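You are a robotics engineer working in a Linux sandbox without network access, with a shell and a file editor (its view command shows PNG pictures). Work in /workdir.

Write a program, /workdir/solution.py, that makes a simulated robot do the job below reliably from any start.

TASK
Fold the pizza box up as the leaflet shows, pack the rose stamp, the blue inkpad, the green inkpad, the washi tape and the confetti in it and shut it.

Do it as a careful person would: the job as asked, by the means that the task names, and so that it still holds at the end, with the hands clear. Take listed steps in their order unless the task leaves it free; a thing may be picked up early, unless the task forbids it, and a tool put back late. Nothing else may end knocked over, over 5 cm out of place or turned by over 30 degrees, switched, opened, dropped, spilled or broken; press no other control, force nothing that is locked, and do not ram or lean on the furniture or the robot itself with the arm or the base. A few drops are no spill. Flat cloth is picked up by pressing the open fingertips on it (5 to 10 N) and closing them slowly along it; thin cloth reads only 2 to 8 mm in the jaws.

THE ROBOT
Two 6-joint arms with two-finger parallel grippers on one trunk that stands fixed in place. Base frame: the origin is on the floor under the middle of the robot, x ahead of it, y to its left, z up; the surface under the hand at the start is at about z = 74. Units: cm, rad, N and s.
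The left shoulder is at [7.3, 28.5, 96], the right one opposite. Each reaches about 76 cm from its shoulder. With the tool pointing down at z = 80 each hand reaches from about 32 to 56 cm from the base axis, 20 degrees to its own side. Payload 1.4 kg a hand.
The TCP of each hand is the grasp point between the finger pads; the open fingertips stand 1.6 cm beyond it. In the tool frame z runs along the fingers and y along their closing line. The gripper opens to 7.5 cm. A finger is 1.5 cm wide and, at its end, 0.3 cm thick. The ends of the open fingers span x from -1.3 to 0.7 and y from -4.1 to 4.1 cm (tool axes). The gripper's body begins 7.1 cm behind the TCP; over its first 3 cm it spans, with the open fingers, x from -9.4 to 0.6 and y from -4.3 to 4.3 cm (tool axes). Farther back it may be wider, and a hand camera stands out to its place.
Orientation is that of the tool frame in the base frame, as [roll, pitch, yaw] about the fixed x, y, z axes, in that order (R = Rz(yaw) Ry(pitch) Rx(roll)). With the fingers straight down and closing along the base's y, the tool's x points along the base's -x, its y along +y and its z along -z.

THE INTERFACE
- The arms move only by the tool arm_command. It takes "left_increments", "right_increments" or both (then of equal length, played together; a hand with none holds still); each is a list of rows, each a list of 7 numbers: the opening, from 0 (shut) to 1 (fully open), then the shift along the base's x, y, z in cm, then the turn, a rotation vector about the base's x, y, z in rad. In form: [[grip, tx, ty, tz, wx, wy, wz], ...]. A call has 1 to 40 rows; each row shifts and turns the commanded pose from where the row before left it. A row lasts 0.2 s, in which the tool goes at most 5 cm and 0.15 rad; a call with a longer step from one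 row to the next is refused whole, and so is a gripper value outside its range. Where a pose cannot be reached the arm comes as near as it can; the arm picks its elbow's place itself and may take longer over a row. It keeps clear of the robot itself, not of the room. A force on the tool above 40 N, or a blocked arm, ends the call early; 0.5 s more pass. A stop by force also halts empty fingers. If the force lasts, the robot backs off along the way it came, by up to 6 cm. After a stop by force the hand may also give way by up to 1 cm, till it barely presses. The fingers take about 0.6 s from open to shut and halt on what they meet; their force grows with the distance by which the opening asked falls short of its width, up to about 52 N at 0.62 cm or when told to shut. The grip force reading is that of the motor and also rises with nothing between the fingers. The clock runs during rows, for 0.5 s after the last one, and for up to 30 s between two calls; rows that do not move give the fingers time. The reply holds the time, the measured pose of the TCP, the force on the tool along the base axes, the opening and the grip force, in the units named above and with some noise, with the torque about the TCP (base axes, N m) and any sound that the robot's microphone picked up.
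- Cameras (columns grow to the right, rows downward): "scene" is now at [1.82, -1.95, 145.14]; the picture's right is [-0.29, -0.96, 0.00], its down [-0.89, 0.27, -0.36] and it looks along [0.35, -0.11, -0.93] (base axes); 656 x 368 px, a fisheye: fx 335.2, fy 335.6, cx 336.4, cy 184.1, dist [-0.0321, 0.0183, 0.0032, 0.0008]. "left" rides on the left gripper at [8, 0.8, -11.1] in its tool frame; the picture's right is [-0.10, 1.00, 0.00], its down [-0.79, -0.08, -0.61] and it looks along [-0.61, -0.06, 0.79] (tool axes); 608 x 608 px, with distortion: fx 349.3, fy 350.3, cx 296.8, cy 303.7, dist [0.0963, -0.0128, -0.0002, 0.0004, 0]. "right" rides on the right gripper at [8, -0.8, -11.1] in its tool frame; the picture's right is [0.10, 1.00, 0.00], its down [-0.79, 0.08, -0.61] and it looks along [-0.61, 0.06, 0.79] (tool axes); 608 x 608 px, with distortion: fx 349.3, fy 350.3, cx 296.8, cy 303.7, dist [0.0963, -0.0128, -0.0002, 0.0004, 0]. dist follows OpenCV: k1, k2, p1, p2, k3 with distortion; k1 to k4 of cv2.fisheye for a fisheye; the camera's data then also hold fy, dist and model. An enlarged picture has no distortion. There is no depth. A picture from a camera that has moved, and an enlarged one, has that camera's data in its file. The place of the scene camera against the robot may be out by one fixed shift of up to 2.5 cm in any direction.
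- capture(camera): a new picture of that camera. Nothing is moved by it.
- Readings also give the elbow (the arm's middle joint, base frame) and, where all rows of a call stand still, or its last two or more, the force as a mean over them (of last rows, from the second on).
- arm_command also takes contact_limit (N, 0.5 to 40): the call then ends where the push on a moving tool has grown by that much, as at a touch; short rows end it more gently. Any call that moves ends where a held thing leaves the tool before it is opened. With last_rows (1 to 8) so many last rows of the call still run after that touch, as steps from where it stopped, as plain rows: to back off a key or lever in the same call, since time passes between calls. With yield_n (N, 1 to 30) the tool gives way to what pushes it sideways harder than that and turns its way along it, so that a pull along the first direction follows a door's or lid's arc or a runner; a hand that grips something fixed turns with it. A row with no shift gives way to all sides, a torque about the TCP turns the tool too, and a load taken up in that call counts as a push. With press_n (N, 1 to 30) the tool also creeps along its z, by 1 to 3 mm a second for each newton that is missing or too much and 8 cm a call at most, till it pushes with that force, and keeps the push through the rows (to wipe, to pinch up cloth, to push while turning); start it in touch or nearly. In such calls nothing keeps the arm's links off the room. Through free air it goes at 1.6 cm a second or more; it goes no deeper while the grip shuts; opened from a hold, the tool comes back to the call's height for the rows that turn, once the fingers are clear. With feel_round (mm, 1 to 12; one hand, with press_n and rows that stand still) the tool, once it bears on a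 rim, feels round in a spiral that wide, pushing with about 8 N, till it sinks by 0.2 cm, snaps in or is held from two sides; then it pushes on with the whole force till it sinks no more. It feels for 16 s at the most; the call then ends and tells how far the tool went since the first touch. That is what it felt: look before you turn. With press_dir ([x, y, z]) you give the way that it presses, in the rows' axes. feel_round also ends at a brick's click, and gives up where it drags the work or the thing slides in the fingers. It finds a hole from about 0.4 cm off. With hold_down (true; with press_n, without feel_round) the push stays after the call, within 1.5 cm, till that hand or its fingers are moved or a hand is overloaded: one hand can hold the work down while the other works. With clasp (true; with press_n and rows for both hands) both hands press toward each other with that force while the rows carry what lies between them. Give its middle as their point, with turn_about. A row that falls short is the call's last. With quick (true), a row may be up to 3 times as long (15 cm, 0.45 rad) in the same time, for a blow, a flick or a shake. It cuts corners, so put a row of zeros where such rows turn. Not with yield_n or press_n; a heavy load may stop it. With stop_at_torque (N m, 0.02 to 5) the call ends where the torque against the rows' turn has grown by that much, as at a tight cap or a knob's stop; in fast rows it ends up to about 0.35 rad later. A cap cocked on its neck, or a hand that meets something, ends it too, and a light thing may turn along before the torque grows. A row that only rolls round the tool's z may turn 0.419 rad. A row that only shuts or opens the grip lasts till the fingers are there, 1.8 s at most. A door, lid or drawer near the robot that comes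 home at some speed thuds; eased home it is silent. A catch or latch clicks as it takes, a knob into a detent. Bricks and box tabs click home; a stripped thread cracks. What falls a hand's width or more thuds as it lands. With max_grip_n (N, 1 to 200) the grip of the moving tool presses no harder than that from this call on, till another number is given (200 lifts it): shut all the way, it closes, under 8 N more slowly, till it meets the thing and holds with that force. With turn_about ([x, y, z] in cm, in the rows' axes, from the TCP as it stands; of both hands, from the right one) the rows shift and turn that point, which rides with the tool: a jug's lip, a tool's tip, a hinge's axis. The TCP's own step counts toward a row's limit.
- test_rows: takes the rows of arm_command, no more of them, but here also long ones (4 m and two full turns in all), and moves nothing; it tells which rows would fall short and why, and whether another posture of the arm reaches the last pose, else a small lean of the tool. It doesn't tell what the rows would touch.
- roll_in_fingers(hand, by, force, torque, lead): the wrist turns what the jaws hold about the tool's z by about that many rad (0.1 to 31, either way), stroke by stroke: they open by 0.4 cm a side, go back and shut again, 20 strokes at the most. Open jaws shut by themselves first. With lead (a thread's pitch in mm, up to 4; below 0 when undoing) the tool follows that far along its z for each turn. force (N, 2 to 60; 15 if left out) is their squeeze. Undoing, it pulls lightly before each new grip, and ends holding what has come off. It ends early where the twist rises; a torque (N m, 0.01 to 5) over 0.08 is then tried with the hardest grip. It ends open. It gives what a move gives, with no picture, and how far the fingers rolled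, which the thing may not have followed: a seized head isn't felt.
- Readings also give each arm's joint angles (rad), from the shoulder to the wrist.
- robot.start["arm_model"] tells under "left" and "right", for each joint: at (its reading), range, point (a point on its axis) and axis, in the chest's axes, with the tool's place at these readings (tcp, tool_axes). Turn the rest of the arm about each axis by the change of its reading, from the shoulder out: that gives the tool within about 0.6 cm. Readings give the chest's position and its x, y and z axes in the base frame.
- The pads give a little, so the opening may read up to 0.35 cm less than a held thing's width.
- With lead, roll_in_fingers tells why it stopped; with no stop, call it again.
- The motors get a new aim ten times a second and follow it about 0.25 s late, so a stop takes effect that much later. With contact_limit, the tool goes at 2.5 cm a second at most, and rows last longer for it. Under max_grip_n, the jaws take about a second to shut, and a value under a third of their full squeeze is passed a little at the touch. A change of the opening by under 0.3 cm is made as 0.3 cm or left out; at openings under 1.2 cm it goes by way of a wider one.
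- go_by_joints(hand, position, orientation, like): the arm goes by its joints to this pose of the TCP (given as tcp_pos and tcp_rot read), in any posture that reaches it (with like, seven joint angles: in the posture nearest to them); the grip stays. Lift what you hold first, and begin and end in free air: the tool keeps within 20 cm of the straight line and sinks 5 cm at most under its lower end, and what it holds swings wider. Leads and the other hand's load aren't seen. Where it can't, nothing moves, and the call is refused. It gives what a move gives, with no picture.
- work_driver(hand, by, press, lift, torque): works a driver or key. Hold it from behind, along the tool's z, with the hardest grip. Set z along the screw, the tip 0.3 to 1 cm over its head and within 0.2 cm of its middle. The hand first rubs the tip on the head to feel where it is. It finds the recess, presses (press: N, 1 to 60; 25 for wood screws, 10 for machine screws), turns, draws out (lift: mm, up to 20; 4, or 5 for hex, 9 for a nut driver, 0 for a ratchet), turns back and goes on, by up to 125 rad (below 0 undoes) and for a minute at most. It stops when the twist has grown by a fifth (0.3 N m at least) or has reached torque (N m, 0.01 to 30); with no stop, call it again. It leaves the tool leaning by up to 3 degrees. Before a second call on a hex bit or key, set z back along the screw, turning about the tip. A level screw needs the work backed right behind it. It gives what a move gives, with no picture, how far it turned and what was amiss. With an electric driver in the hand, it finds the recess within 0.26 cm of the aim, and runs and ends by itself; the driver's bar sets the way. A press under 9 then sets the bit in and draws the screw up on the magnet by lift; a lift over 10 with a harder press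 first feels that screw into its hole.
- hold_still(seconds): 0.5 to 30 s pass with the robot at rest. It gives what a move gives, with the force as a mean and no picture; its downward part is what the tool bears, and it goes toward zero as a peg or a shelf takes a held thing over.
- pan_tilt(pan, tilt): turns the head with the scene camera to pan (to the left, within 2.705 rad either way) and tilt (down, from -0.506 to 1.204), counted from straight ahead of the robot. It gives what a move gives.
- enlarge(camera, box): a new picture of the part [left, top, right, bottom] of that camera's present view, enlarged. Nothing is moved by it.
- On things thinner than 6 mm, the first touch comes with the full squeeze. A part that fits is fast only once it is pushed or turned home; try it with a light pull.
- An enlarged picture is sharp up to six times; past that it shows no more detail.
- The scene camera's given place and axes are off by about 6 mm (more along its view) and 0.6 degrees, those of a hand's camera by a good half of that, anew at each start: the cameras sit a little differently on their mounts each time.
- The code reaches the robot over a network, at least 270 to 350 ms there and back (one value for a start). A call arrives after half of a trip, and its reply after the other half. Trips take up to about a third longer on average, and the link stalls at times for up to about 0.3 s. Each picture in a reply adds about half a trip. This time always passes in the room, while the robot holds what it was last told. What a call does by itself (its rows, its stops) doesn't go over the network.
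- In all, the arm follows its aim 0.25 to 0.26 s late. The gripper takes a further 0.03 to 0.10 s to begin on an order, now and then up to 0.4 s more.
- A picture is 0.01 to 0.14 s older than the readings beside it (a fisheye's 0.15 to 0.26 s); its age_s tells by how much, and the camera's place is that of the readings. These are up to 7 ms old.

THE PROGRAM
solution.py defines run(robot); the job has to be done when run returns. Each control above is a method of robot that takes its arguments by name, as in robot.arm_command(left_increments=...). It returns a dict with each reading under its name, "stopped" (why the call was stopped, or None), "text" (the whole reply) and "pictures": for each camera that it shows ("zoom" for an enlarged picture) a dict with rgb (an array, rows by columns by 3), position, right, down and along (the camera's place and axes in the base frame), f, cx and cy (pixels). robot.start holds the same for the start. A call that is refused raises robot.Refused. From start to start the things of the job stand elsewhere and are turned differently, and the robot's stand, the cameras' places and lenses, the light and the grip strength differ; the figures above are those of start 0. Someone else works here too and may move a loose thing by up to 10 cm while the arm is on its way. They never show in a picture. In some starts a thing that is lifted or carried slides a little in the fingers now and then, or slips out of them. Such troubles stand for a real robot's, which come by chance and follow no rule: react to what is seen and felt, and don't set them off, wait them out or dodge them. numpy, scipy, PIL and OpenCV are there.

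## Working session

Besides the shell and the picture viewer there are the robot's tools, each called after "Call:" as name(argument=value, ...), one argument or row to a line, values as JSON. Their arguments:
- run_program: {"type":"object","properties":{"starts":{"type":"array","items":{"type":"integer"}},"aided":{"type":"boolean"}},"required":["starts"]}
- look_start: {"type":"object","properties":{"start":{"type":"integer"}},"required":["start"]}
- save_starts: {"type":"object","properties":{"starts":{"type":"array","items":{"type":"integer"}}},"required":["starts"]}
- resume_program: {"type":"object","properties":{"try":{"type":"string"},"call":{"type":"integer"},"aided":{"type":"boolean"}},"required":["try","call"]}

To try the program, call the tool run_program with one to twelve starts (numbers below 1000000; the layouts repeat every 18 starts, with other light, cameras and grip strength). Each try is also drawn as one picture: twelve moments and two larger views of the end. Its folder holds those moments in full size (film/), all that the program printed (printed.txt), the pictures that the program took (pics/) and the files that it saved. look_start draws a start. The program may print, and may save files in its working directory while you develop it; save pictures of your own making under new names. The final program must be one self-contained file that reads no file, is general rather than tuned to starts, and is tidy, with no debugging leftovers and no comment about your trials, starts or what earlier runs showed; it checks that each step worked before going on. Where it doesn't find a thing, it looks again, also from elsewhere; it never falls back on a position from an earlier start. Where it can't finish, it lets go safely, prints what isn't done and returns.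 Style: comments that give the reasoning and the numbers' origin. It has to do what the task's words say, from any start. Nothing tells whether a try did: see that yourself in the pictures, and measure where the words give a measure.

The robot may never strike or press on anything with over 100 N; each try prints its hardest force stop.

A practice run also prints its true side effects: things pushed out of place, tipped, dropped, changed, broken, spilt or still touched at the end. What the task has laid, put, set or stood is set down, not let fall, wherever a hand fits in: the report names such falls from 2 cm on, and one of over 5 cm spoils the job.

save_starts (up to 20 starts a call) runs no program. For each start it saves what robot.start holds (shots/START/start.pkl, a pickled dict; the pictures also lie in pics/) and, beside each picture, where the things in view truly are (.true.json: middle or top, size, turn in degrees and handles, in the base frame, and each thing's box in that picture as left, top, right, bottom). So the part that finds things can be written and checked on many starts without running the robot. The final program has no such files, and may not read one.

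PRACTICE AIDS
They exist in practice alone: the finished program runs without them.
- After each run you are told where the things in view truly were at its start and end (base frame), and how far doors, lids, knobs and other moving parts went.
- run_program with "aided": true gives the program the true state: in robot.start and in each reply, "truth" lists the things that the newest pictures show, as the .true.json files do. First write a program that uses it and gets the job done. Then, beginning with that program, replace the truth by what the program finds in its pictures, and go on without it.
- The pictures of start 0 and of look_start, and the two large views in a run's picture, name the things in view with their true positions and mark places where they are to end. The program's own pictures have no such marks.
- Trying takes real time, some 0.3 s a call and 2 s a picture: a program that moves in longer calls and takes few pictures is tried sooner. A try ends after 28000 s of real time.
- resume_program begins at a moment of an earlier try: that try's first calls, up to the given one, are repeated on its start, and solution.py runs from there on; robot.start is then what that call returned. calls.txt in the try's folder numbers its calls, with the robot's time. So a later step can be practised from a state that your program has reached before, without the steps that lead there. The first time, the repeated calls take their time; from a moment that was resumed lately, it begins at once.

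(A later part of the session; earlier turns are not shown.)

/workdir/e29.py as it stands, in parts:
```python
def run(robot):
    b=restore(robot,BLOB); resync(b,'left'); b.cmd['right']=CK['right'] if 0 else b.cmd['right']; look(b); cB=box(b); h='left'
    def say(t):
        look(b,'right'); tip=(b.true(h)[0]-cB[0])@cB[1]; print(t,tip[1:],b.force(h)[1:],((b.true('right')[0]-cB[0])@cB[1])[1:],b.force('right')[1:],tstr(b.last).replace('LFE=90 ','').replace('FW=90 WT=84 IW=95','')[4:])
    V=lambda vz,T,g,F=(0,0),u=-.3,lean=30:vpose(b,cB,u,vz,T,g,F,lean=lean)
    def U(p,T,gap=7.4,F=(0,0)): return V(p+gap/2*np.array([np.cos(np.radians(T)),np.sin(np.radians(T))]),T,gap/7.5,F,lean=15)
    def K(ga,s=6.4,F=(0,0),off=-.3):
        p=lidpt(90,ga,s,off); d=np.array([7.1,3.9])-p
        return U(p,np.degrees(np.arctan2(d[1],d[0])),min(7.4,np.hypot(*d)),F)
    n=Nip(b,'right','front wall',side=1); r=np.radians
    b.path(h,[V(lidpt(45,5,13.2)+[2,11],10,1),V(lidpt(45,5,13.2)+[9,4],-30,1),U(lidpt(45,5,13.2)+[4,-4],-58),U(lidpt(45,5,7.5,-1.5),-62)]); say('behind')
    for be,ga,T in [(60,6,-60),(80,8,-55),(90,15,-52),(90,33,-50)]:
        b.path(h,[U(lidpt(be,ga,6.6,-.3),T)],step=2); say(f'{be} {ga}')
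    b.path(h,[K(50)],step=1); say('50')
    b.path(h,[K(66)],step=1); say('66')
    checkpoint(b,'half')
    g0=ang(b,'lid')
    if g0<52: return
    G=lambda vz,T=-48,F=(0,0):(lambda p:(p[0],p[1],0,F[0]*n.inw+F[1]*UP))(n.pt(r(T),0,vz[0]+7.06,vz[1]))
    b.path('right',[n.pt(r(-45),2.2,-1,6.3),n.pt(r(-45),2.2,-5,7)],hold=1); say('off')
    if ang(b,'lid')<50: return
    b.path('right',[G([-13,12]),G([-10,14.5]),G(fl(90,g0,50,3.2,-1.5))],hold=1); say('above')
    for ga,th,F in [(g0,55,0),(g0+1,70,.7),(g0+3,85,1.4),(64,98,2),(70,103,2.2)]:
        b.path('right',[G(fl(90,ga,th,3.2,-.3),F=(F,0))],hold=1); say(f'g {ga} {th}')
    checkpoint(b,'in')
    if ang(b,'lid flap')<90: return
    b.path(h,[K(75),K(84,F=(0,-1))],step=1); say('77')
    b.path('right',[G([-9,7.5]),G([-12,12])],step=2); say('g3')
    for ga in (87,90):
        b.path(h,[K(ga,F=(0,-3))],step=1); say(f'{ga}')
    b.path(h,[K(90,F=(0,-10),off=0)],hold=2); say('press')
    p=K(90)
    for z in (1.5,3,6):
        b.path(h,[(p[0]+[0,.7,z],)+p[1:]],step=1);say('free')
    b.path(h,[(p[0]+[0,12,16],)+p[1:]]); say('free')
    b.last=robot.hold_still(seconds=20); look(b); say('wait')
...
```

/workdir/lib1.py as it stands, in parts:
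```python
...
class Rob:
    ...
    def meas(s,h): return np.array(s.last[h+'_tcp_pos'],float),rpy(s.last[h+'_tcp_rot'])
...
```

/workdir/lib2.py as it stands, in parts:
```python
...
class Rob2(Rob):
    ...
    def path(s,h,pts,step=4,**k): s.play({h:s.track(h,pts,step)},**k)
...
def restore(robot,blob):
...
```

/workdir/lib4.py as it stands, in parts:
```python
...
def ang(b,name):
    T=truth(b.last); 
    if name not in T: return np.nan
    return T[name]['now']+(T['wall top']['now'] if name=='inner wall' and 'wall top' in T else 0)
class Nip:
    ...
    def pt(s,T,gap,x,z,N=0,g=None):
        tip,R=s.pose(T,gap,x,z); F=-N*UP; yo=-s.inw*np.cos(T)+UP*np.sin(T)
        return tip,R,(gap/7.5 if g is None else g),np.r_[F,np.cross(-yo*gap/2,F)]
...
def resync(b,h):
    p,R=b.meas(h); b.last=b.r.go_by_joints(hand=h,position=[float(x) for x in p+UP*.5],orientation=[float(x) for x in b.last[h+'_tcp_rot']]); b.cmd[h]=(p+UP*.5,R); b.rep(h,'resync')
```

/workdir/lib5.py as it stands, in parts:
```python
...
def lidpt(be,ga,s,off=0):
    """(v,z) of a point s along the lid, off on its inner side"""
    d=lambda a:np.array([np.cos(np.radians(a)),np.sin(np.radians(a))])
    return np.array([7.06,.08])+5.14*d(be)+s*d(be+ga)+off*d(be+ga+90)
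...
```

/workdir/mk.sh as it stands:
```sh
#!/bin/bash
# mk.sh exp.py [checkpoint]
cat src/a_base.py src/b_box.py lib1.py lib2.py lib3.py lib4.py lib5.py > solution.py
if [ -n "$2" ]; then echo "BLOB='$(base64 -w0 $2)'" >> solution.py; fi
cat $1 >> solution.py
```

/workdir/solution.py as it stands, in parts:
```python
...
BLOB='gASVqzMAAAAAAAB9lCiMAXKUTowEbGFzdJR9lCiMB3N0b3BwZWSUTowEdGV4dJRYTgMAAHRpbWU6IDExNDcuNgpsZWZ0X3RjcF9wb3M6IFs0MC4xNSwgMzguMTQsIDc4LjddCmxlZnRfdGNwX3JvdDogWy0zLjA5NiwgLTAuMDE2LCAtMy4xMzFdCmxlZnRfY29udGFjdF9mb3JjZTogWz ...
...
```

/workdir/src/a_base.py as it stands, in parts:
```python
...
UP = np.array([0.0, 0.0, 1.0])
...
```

View /workdir/runs/050_start16/film.png

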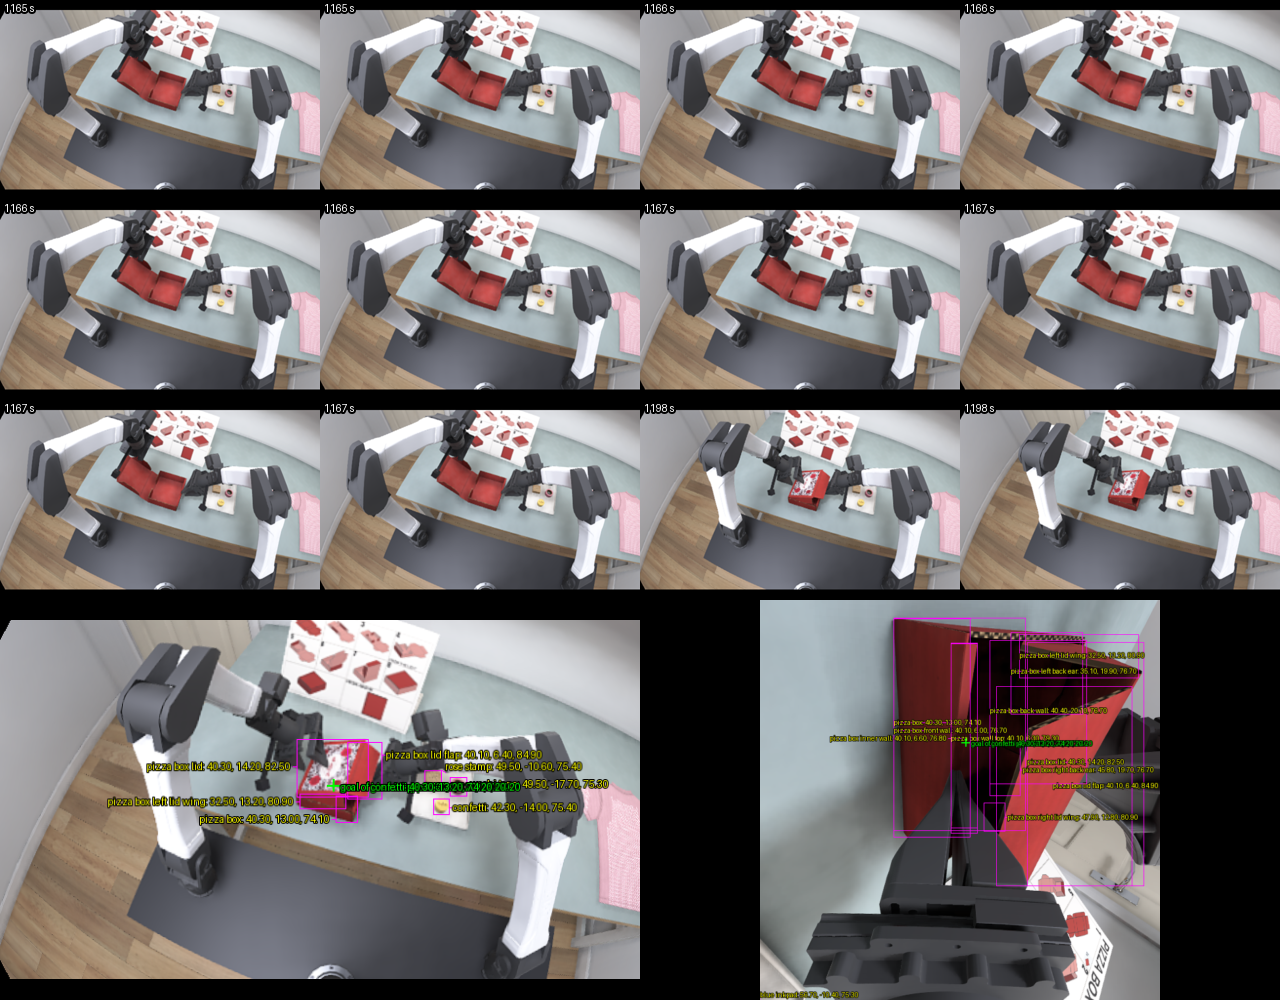

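```bash
cd /workdir; grep -n "1183.4" runs/050_start16/calls.txt; python3 - <<'E'
s=open('e29.py').read()
i=s.index("    b.path(h,[V(lidpt(45,5,13.2)+[2,11]"); j=s.index("    g0=ang(b,'lid')")
s=s[:i]+s[j:]
s=s.replace("resync(b,'left'); b.cmd['right']=CK['right'] if 0 else b.cmd['right'];","")
s=s.replace("hold=1); say('off')","hold=1); resync(b,'right'); say('off')")
s=s.replace("g0=ang(b,'lid')","g0=61")
open('e30.py','w').write(s)
E
./mk.sh e30.py runs/050_start16/half.ck
```

```text
522:522 1183.4 s arm_command
```

Call:
resume_program(
  try="050_start16",
  call=523,
  aided=true,
)

```text
start 16: the program ran to its end; ended at 1200 s after 16 calls; force stops 0; side effects: kit box back is still touched; kit box flap is still touched; picture: runs/051_start16/film.png
truly, at the start (base frame, cm): pizza box middle [42.8, 14.5, 74.1], turned 0.0 degrees; rose stamp middle [49.5, -10.6, 75.4], turned -85.0 degrees; blue inkpad middle [56.7, -10.4, 75.3], turned -94.0 degrees; green inkpad middle [56.7, -17.6, 75.3], turned -86.0 degrees; washi tape middle [49.5, -17.7, 75.3], turned -90.0 degrees; confetti middle [42.3, -14.0, 75.4], turned -90.0 degrees; pizza box left front ear middle [32.2, 4.8, 74.1], turned to -0.0 degrees (shut 90.0, open 0.0); pizza box left side middle [32.1, 14.5, 74.1], turned to -0.0 degrees (shut 90.0, open 0.0); pizza box front wall middle [42.8, 4.8, 74.1], turned to -0.0 degrees (shut 90.0, open 0.0); pizza box wall top middle [42.8, 2.0, 74.1], turned to -0.0 degrees (shut 90.0, open 0.0); pizza box inner wall middle [42.8, -0.8, 74.1], turned to -0.0 degrees (shut 90.0, open 0.0); pizza box left back ear middle [32.2, 24.1, 74.1], turned to 0.0 degrees (shut 90.0, open 0.0); pizza box back wall middle [42.8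, 24.1, 74.1], turned to -0.0 degrees (shut 90.0, open 0.0); pizza box right front ear middle [53.5, 4.8, 74.1], turned to -0.0 degrees (shut 90.0, open 0.0); pizza box right side middle [53.6, 14.5, 74.1], turned to -0.0 degrees (shut 90.0, open 0.0); pizza box left lid wing middle [33.2, 33.7, 74.1], turned to 0.0 degrees (shut 90.0, open 0.0)
truly, at the end (base frame, cm): pizza box middle [40.3, 13.4, 74.1], turned -1.0 degrees; rose stamp middle [49.5, -10.6, 75.4], turned -85.0 degrees; washi tape middle [49.5, -17.7, 75.3], turned -90.0 degrees; confetti middle [42.3, -14.0, 75.4], turned -90.0 degrees; pizza box lid flap middle [40.2, 7.5, 82.3], turned to 87.0 degrees (shut 90.0, open 0.0); pizza box wall top middle [40.2, 6.6, 79.3], turned to 83.7 degrees (shut 90.0, open 0.0); pizza box lid middle [40.4, 14.5, 81.8], turned to 70.0 degrees (shut 90.0, open 0.0); pizza box back wall middle [40.5, 20.6, 76.7], turned to 87.8 degrees (shut 90.0, open 0.0); pizza box front wall middle [40.2, 6.3, 76.7], turned to 89.5 degrees (shut 90.0, open 0.0); pizza box inner wall middle [40.2, 7.0, 76.8], turned to 95.4 degrees (shut 90.0, open 0.0); pizza box left back ear middle [35.1, 20.3, 76.7], turned to 89.4 degrees (shut 90.0, open 0.0); pizza box right back ear middle [45.8, 20.1, 76.7], turned to 89.5 degrees (shut 90.0, open 0.0); pizza box left front ear middle [34.9, 6.8, 76.7], turned to 89.6 degrees (shut 90.0, open 0.0); pizza box left lid wing middle [32.5, 13.7, 80.1], turned to 87.3 degrees (shut 90.0, open 0.0); pizza box right lid wing middle [48.0, 13.3, 80.1], turned to 93.0 degrees (shut 90.0, open 0.0); pizza box left side middle [32.2, 13.6, 76.7], turned to 88.9 degrees (shut 90.0, open 0.0)
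truly, parts that move: pizza box left front ear turns from 90 (shut) to 0 (open) degrees: -0 at the start, -0 to 90.6 on the way, 89.6 at the end; pizza box left side turns from 90 (shut) to 0 (open) degrees: -0 at the start, -0 to 89 on the way, 88.9 at the end; pizza box front wall turns from 90 (shut) to 0 (open) degrees: -0 at the start, -0 to 90.5 on the way, 89.5 at the end; pizza box wall top turns from 90 (shut) to 0 (open) degrees: -0 at the start, -0 to 83.7 on the way, 83.7 at the end; pizza box inner wall turns from 90 (shut) to 0 (open) degrees: -0 at the start, -0 to 95.5 on the way, 95.4 at the end; pizza box left back ear turns from 90 (shut) to 0 (open) degrees: 0 at the start, 0 to 90.1 on the way, 89.4 at the end; pizza box back wall turns from 90 (shut) to 0 (open) degrees: -0 at the start, -0 to 90.5 on the way, 87.8 at the end; pizza box right front ear turns from 90 (shut) to 0 (open) degrees: -0 at the start, -0 to -0 on the way, -0 at the end
front wall [(np.float64(75.29408318987502), 1)]
resync right t 1187.4 p [38.5  -2.47 78.72] err [-0.15 -0.05 -0.34] rerr [-0.11  0.46  0.  ] F [ 0.1  0.1 -1. ] gap 2.31
off [4.49 6.  ] [2.1 0.3] [-14.1    3.54] [ 0.1 -1. ] [40.3, 13.1, 74.1] -1.0 t0 LS=89 LBE=90 RBE=90  BW=90 LID=61 FL=48 LW=87 RW=93
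above [4.48 6.01] [ 1.2 -0.4] [-8.03 12.14] [-0.9  1.3] [40.3, 13.0, 74.1] -1.0 t0 LS=89 LBE=90 RBE=90 FW=90 WT=84 BW=90 LID=61 FL=48 LW=87 RW=93
g 61 55 [4.47 6.01] [ 0.3 -0.3] [-7.53 10.85] [-0.2  1.1] [40.3, 13.0, 74.1] -1.0 t0 LBE=90 RBE=90  BW=90 LID=61 FL=48 LW=87 RW=93
g 62 70 [4.46 6.01] [ 0.2 -1.5] [-7.05 10.04] [-0.9  2.3] [40.3, 13.0, 74.1] -1.0 t0 LBE=90 RBE=90  BW=90 LID=61 FL=60 LW=87 RW=93
g 64 85 [4.47 6.01] [ 1.4 -0.3] [-6.41  9.09] [-1.9  1. ] [40.3, 13.3, 74.1] -1.0 t0 LBE=90 RBE=90  BW=90 LID=63 FL=71 LW=87 RW=93
g 64 98 [4.47 5.99] [ 1.9 -0.1] [-5.9   8.64] [-2.7  1. ] [40.3, 13.4, 74.1] -1.0 t0 LBE=90 RBE=90  BW=90 LID=63 FL=81 LW=87 RW=93
g 70 103 [4.62 5.9 ] [ 1.8 -0.5] [-5.67  7.37] [-2.5  1.4] [40.3, 13.4, 74.1] -1.0 t0 LS=89 LBE=90 RBE=90  BW=88 LID=70 FL=87 LW=87 RW=93
CHECKPOINT in 1199.3
```

```bash
cd /workdir; tail -3 runs/051_start16/calls.txt; python3 - <<'E'
s=open('e30.py').read()
i=s.index("    g0=61"); j=s.index("    if ang(b,'lid flap')<90: return")
s=s[:i]+"""    G=lambda vz,T=-48,F=(0,0):(lambda p:(p[0],p[1],0,F[0]*n.inw+F[1]*UP))(n.pt(r(T),0,vz[0]+7.06,vz[1]))
    for p,F in [((-5.0,7.5),2.5),((-4.6,7.3),2.5),((-4.8,6.6),2.5)]:
        b.path('right',[G(p,F=(F,0))],hold=1); say(f'g {p}')
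"""+s[j:]
s=s.replace("if ang(b,'lid flap')<90: return","if ang(b,'lid')<73: return")
s=s.replace("[K(75),K(84,F=(0,-1))]","[K(78),K(84,F=(0,-1))]")
open('e31.py','w').write(s)
E
./mk.sh e31.py runs/051_start16/in.ck
```

```text
537 1197.8 s capture
538 1199.3 s arm_command
539 1199.7 s capture
```

Call:
resume_program(
  try="051_start16",
  call=539,
  aided=true,
)

```text
start 16: the program ran to its end; ended at 1206 s after 7 calls; force stops 0; side effects: kit box back is still touched; kit box lid is still touched; kit box flap is still touched; picture: runs/052_start16/film.png
truly, at the start (base frame, cm): pizza box middle [42.8, 14.5, 74.1], turned 0.0 degrees; rose stamp middle [49.5, -10.6, 75.4], turned -85.0 degrees; blue inkpad middle [56.7, -10.4, 75.3], turned -94.0 degrees; green inkpad middle [56.7, -17.6, 75.3], turned -86.0 degrees; washi tape middle [49.5, -17.7, 75.3], turned -90.0 degrees; confetti middle [42.3, -14.0, 75.4], turned -90.0 degrees; pizza box left front ear middle [32.2, 4.8, 74.1], turned to -0.0 degrees (shut 90.0, open 0.0); pizza box left side middle [32.1, 14.5, 74.1], turned to -0.0 degrees (shut 90.0, open 0.0); pizza box front wall middle [42.8, 4.8, 74.1], turned to -0.0 degrees (shut 90.0, open 0.0); pizza box wall top middle [42.8, 2.0, 74.1], turned to -0.0 degrees (shut 90.0, open 0.0); pizza box inner wall middle [42.8, -0.8, 74.1], turned to -0.0 degrees (shut 90.0, open 0.0); pizza box left back ear middle [32.2, 24.1, 74.1], turned to 0.0 degrees (shut 90.0, open 0.0); pizza box back wall middle [42.8, 24.1, 74.1], turned to -0.0 degrees (shut 90.0, open 0.0); pizza box right front ear middle [53.5, 4.8, 74.1], turned to -0.0 degrees (shut 90.0, open 0.0); pizza box right side middle [53.6, 14.5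, 74.1], turned to -0.0 degrees (shut 90.0, open 0.0); pizza box left lid wing middle [33.2, 33.7, 74.1], turned to 0.0 degrees (shut 90.0, open 0.0)
truly, at the end (base frame, cm): pizza box middle [40.4, 13.4, 74.1], turned -1.0 degrees; rose stamp middle [49.5, -10.6, 75.4], turned -85.0 degrees; pizza box inside top [40.4, 13.6, 74.2], turned -1.0 degrees; washi tape middle [49.5, -17.7, 75.3], turned -90.0 degrees; confetti middle [42.3, -14.0, 75.4], turned -90.0 degrees; pizza box lid flap middle [40.3, 8.7, 82.5], turned to 112.0 degrees (shut 90.0, open 0.0); pizza box wall top middle [40.2, 6.6, 79.3], turned to 83.7 degrees (shut 90.0, open 0.0); pizza box lid middle [40.4, 14.9, 82.0], turned to 70.5 degrees (shut 90.0, open 0.0); pizza box back wall middle [40.5, 20.7, 76.7], turned to 85.3 degrees (shut 90.0, open 0.0); pizza box inner wall middle [40.2, 7.0, 76.8], turned to 95.4 degrees (shut 90.0, open 0.0); pizza box front wall middle [40.2, 6.4, 76.7], turned to 89.5 degrees (shut 90.0, open 0.0); pizza box left back ear middle [35.1, 20.4, 76.7], turned to 89.3 degrees (shut 90.0, open 0.0); pizza box left front ear middle [35.0, 6.8, 76.7], turned to 89.6 degrees (shut 90.0, open 0.0); pizza box left lid wing middle [32.5, 13.9, 80.3], turned to 87.2 degrees (shut 90.0, open 0.0); pizza box right lid wing middle [48.0, 13.6, 80.3], turned to 93.0 degrees (shut 90.0, open 0.0); pizza box left side middle [32.2, 13.6, 76.7], turned to 88.9 degrees (shut 90.0, open 0.0)
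truly, parts that move: pizza box left front ear turns from 90 (shut) to 0 (open) degrees: -0 at the start, -0 to 89.6 on the way, 89.6 at the end; pizza box left side turns from 90 (shut) to 0 (open) degrees: -0 at the start, -0 to 89 on the way, 88.9 at the end; pizza box front wall turns from 90 (shut) to 0 (open) degrees: -0 at the start, -0 to 89.5 on the way, 89.5 at the end; pizza box wall top turns from 90 (shut) to 0 (open) degrees: -0 at the start, -0 to 83.7 on the way, 83.7 at the end; pizza box inner wall turns from 90 (shut) to 0 (open) degrees: -0 at the start, -0 to 95.4 on the way, 95.4 at the end; pizza box left back ear turns from 90 (shut) to 0 (open) degrees: 0 at the start, 0 to 90.1 on the way, 89.3 at the end; pizza box back wall turns from 90 (shut) to 0 (open) degrees: -0 at the start, -0 to 90.5 on the way, 85.3 at the end; pizza box right front ear turns from 90 (shut) to 0 (open) degrees: -0 at the start, -0 to -0 on the way, -0 at the end
front wall [(np.float64(68.26749958549277), 1)]
g (-5.0, 7.5) [4.46 5.79] [2.  0.4] [-4.76  8.03] [-4.1  2.8] [40.3, 13.4, 74.1] -1.0 t0 LS=89 RS=90 LBE=89  BW=85 LID=70 FL=103 LW=87
g (-4.6, 7.3) [4.47 5.79] [2.1 0.3] [-4.42  7.94] [-3.7  0.8] [40.4, 13.4, 74.1] -1.0 t0 LS=89 RS=90 LBE=89  BW=85 LID=70 FL=111 LW=87
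g (-4.8, 6.6) [4.47 5.79] [ 1.3 -0.5] [-4.43  7.42] [-1.8  1.4] [40.4, 13.4, 74.1] -1.0 t0 LS=89 LBE=89  BW=85 LID=70 FL=112 LW=87 RW=93
```

```bash
cd /workdir; tail -1 runs/052_start16/calls.txt; python3 - <<'E'
s=open('e31.py').read()
i=s.index("    for p,F in [((-5.0"); j=s.index("    b.path('right',[G([-9,7.5])")
s=s[:i]+"""    b.path(h,[K(80,F=(0,-1))],step=1); say('80')
    for p,F in [((-5.3,6.4),2.5),((-5.9,6.2),2),((-6.5,6.2),1)]:
        b.path('right',[G(p,F=(F,0))],hold=1); say(f'g {p}')
    b.path(h,[K(84,F=(0,-2))],step=1); say('84')
"""+s[j:]
s=s.replace("resync(b,'left');","")
s=s.replace("b=restore(robot,BLOB);","b=restore(robot,BLOB); b.cmd=CMD(b);")
s+='''
def CMD(b):
    import base64
    d=pickle.loads(base64.b64decode(BLOB)); b.grip=d['grip']; return d['cmd']
'''
s=s.replace("b.cmd=CMD(b);","b.cmd=CMD(b); c0=b.cmd['right']; b.cmd['right']=(c0[0]+b.meas('right')[0]-np.array(LASTP(b)),c0[1]);")
s+='''
def LASTP(b):
    import base64
    return pickle.loads(base64.b64decode(BLOB))['last']['right_tcp_pos']
'''
open('e32.py','w').write(s)
E
./mk.sh e32.py runs/051_start16/in.ck
```

```text
546 1206.0 s capture
```

Call:
resume_program(
  try="052_start16",
  call=546,
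  aided=true,
)

```text
start 16: the program ran to its end; ended at 1255 s after 30 calls; force stops 0; side effects: none; picture: runs/053_start16/film.png
truly, at the start (base frame, cm): pizza box middle [42.8, 14.5, 74.1], turned 0.0 degrees; rose stamp middle [49.5, -10.6, 75.4], turned -85.0 degrees; blue inkpad middle [56.7, -10.4, 75.3], turned -94.0 degrees; green inkpad middle [56.7, -17.6, 75.3], turned -86.0 degrees; washi tape middle [49.5, -17.7, 75.3], turned -90.0 degrees; confetti middle [42.3, -14.0, 75.4], turned -90.0 degrees; pizza box left front ear middle [32.2, 4.8, 74.1], turned to -0.0 degrees (shut 90.0, open 0.0); pizza box left side middle [32.1, 14.5, 74.1], turned to -0.0 degrees (shut 90.0, open 0.0); pizza box front wall middle [42.8, 4.8, 74.1], turned to -0.0 degrees (shut 90.0, open 0.0); pizza box wall top middle [42.8, 2.0, 74.1], turned to -0.0 degrees (shut 90.0, open 0.0); pizza box inner wall middle [42.8, -0.8, 74.1], turned to -0.0 degrees (shut 90.0, open 0.0); pizza box left back ear middle [32.2, 24.1, 74.1], turned to 0.0 degrees (shut 90.0, open 0.0); pizza box back wall middle [42.8, 24.1, 74.1], turned to -0.0 degrees (shut 90.0, open 0.0); pizza box right front ear middle [53.5, 4.8, 74.1], turned to -0.0 degrees (shut 90.0, open 0.0); pizza box right side middle [53.6, 14.5, 74.1], turned to -0.0 degrees (shut 90.0, open 0.0); pizza box left lid wing middle [33.2, 33.7, 74.1], turned to 0.0 degrees (shut 90.0, open 0.0)
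truly, at the end (base frame, cm): pizza box middle [39.9, 13.6, 74.1], turned -1.0 degrees; rose stamp middle [49.5, -10.6, 75.4], turned -85.0 degrees; blue inkpad middle [56.7, -10.4, 75.3], turned -94.0 degrees; green inkpad middle [56.7, -17.6, 75.3], turned -86.0 degrees; washi tape middle [49.5, -17.7, 75.3], turned -90.0 degrees; pizza box wall top middle [39.8, 6.8, 79.3], turned to 83.8 degrees (shut 90.0, open 0.0); pizza box front wall middle [39.8, 6.5, 76.7], turned to 89.5 degrees (shut 90.0, open 0.0); pizza box inner wall middle [39.8, 7.1, 76.8], turned to 95.3 degrees (shut 90.0, open 0.0); pizza box lid flap middle [39.8, 7.5, 76.5], turned to 85.0 degrees (shut 90.0, open 0.0); pizza box lid middle [40.0, 14.2, 79.0], turned to 94.8 degrees (shut 90.0, open 0.0); pizza box left lid wing middle [32.2, 14.2, 77.0], turned to 88.0 degrees (shut 90.0, open 0.0); pizza box left side middle [31.8, 13.8, 76.7], turned to 89.7 degrees (shut 90.0, open 0.0); pizza box right side middle [48.1, 13.4, 76.7], turned to 89.7 degrees (shut 90.0, open 0.0); gift goods tray middle [49.5, -14.0, 74.6], turned -90.0 degrees; pizza box back wall middle [40.1, 20.7, 76.7], turned to 87.9 degrees (shut 90.0, open 0.0); pizza box left back ear middle [34.8, 20.5, 76.7], turned to 89.8 degrees (shut 90.0, open 0.0)
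truly, parts that move: pizza box left front ear turns from 90 (shut) to 0 (open) degrees: -0 at the start, -0 to 89.6 on the way, 89.6 at the end; pizza box left side turns from 90 (shut) to 0 (open) degrees: -0 at the start, -0 to 89.7 on the way, 89.7 at the end; pizza box front wall turns from 90 (shut) to 0 (open) degrees: -0 at the start, -0 to 89.5 on the way, 89.5 at the end; pizza box wall top turns from 90 (shut) to 0 (open) degrees: -0 at the start, -0 to 83.8 on the way, 83.8 at the end; pizza box inner wall turns from 90 (shut) to 0 (open) degrees: -0 at the start, -0 to 95.4 on the way, 95.3 at the end; pizza box left back ear turns from 90 (shut) to 0 (open) degrees: 0 at the start, 0 to 89.9 on the way, 89.8 at the end; pizza box back wall turns from 90 (shut) to 0 (open) degrees: -0 at the start, -0 to 88.2 on the way, 87.9 at the end; pizza box right front ear turns from 90 (shut) to 0 (open) degrees: -0 at the start, -0 to -0 on the way, -0 at the end
front wall [(np.float64(73.17017906276014), 1)]
80 [4.2  5.71] [2.7 4. ] [-4.59  7.05] [-1.8  0.8] [40.6, 13.4, 74.1] -1.0 t0 LS=89 LBE=90  BW=88 LID=74 FL=123 LW=87 RW=93
g (-5.3, 6.4) [4.31 5.67] [2.  3.7] [-4.86  6.82] [-1.   0.5] [40.6, 13.5, 74.1] -1.0 t0 LS=89 RS=90 LBE=89  BW=87 LID=76 FL=112 LW=87
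g (-5.9, 6.2) [4.36 5.64] [2.  1.6] [-5.49  6.46] [0.3 0.7] [40.6, 13.6, 74.1] -1.0 t0 LS=89 RS=90 LBE=89  BW=87 LID=77 FL=97 LW=87
g (-6.5, 6.2) [4.35 5.63] [1.3 1.9] [-5.91  6.4 ] [ 1.6 -1. ] [40.6, 13.5, 74.1] -1.0 t0 LS=89 RS=90 LBE=89  BW=87 LID=77 FL=94 LW=87
84 [4.09 5.05] [1.  1.1] [-5.93  6.37] [ 1.7 -0.4] [40.4, 13.4, 74.1] -1.0 t0 LS=89 RS=90 LBE=89  BW=87 LID=84 FL=93 LW=88
g3 [4.07 5.05] [1.  1.8] [-11.65  11.74] [ 1.4 -1.8] [40.4, 13.4, 74.1] -1.0 t0 LS=89 RS=90 LBE=89  BW=87 LID=84 FL=93 LW=88
87 [4.11 4.71] [-0.2  2.7] [-11.67  11.64] [ 0.5 -0.2] [40.4, 13.4, 74.1] -1.0 t0 LS=89 RS=90 LBE=89  BW=87 LID=88 FL=90 LW=88
90 [4.1  4.57] [0.5 1.2] [-11.67  11.64] [ 1.4 -0.7] [40.3, 13.4, 74.1] -1.0 t0 LS=89 RS=90 LBE=90  BW=88 LID=91 FL=88 LW=88
press [4.36 4.18] [0.8 7. ] [-11.67  11.65] [ 0.6 -0.5] [40.0, 13.6, 74.1] -1.0 t0 LS=90 RS=90 LBE=90  BW=88 LID=95 FL=85 LW=88
free [4.42 6.  ] [-0.6 -1. ] [-11.68  11.65] [ 0.7 -0.6] [39.9, 13.6, 74.1] -1.0 t0 LS=90 RS=90 LBE=90  BW=88 LID=95 FL=85 LW=88
free [4.54 7.31] [ 0.  -1.4] [-11.68  11.65] [-0.2 -0.5] [39.9, 13.6, 74.1] -1.0 t0 LS=90 RS=90 LBE=90  BW=88 LID=95 FL=85 LW=88
free [ 4.63 10.41] [-0.7 -3. ] [-11.68  11.66] [ 0.  -1.3] [39.9, 13.6, 74.1] -1.0 t0 LS=90 RS=90 LBE=90  BW=88 LID=95 FL=85 LW=88
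free [15.84 20.41] [ 0.5 -0.8] [-11.69  11.66] [ 0.9 -1.1] [39.9, 13.6, 74.1] -1.0 t0 LS=90 RS=90 LBE=90  BW=88 LID=95 FL=85 LW=88
wait [15.84 20.45] [-0.1  0.2] [-11.71  11.69] [-0.1 -1.2] [39.9, 13.6, 74.1] -1.0 t0 LS=90 RS=90 LBE=90  BW=88 LID=95 FL=85 LW=88
CHECKPOINT shut 1254.0
```

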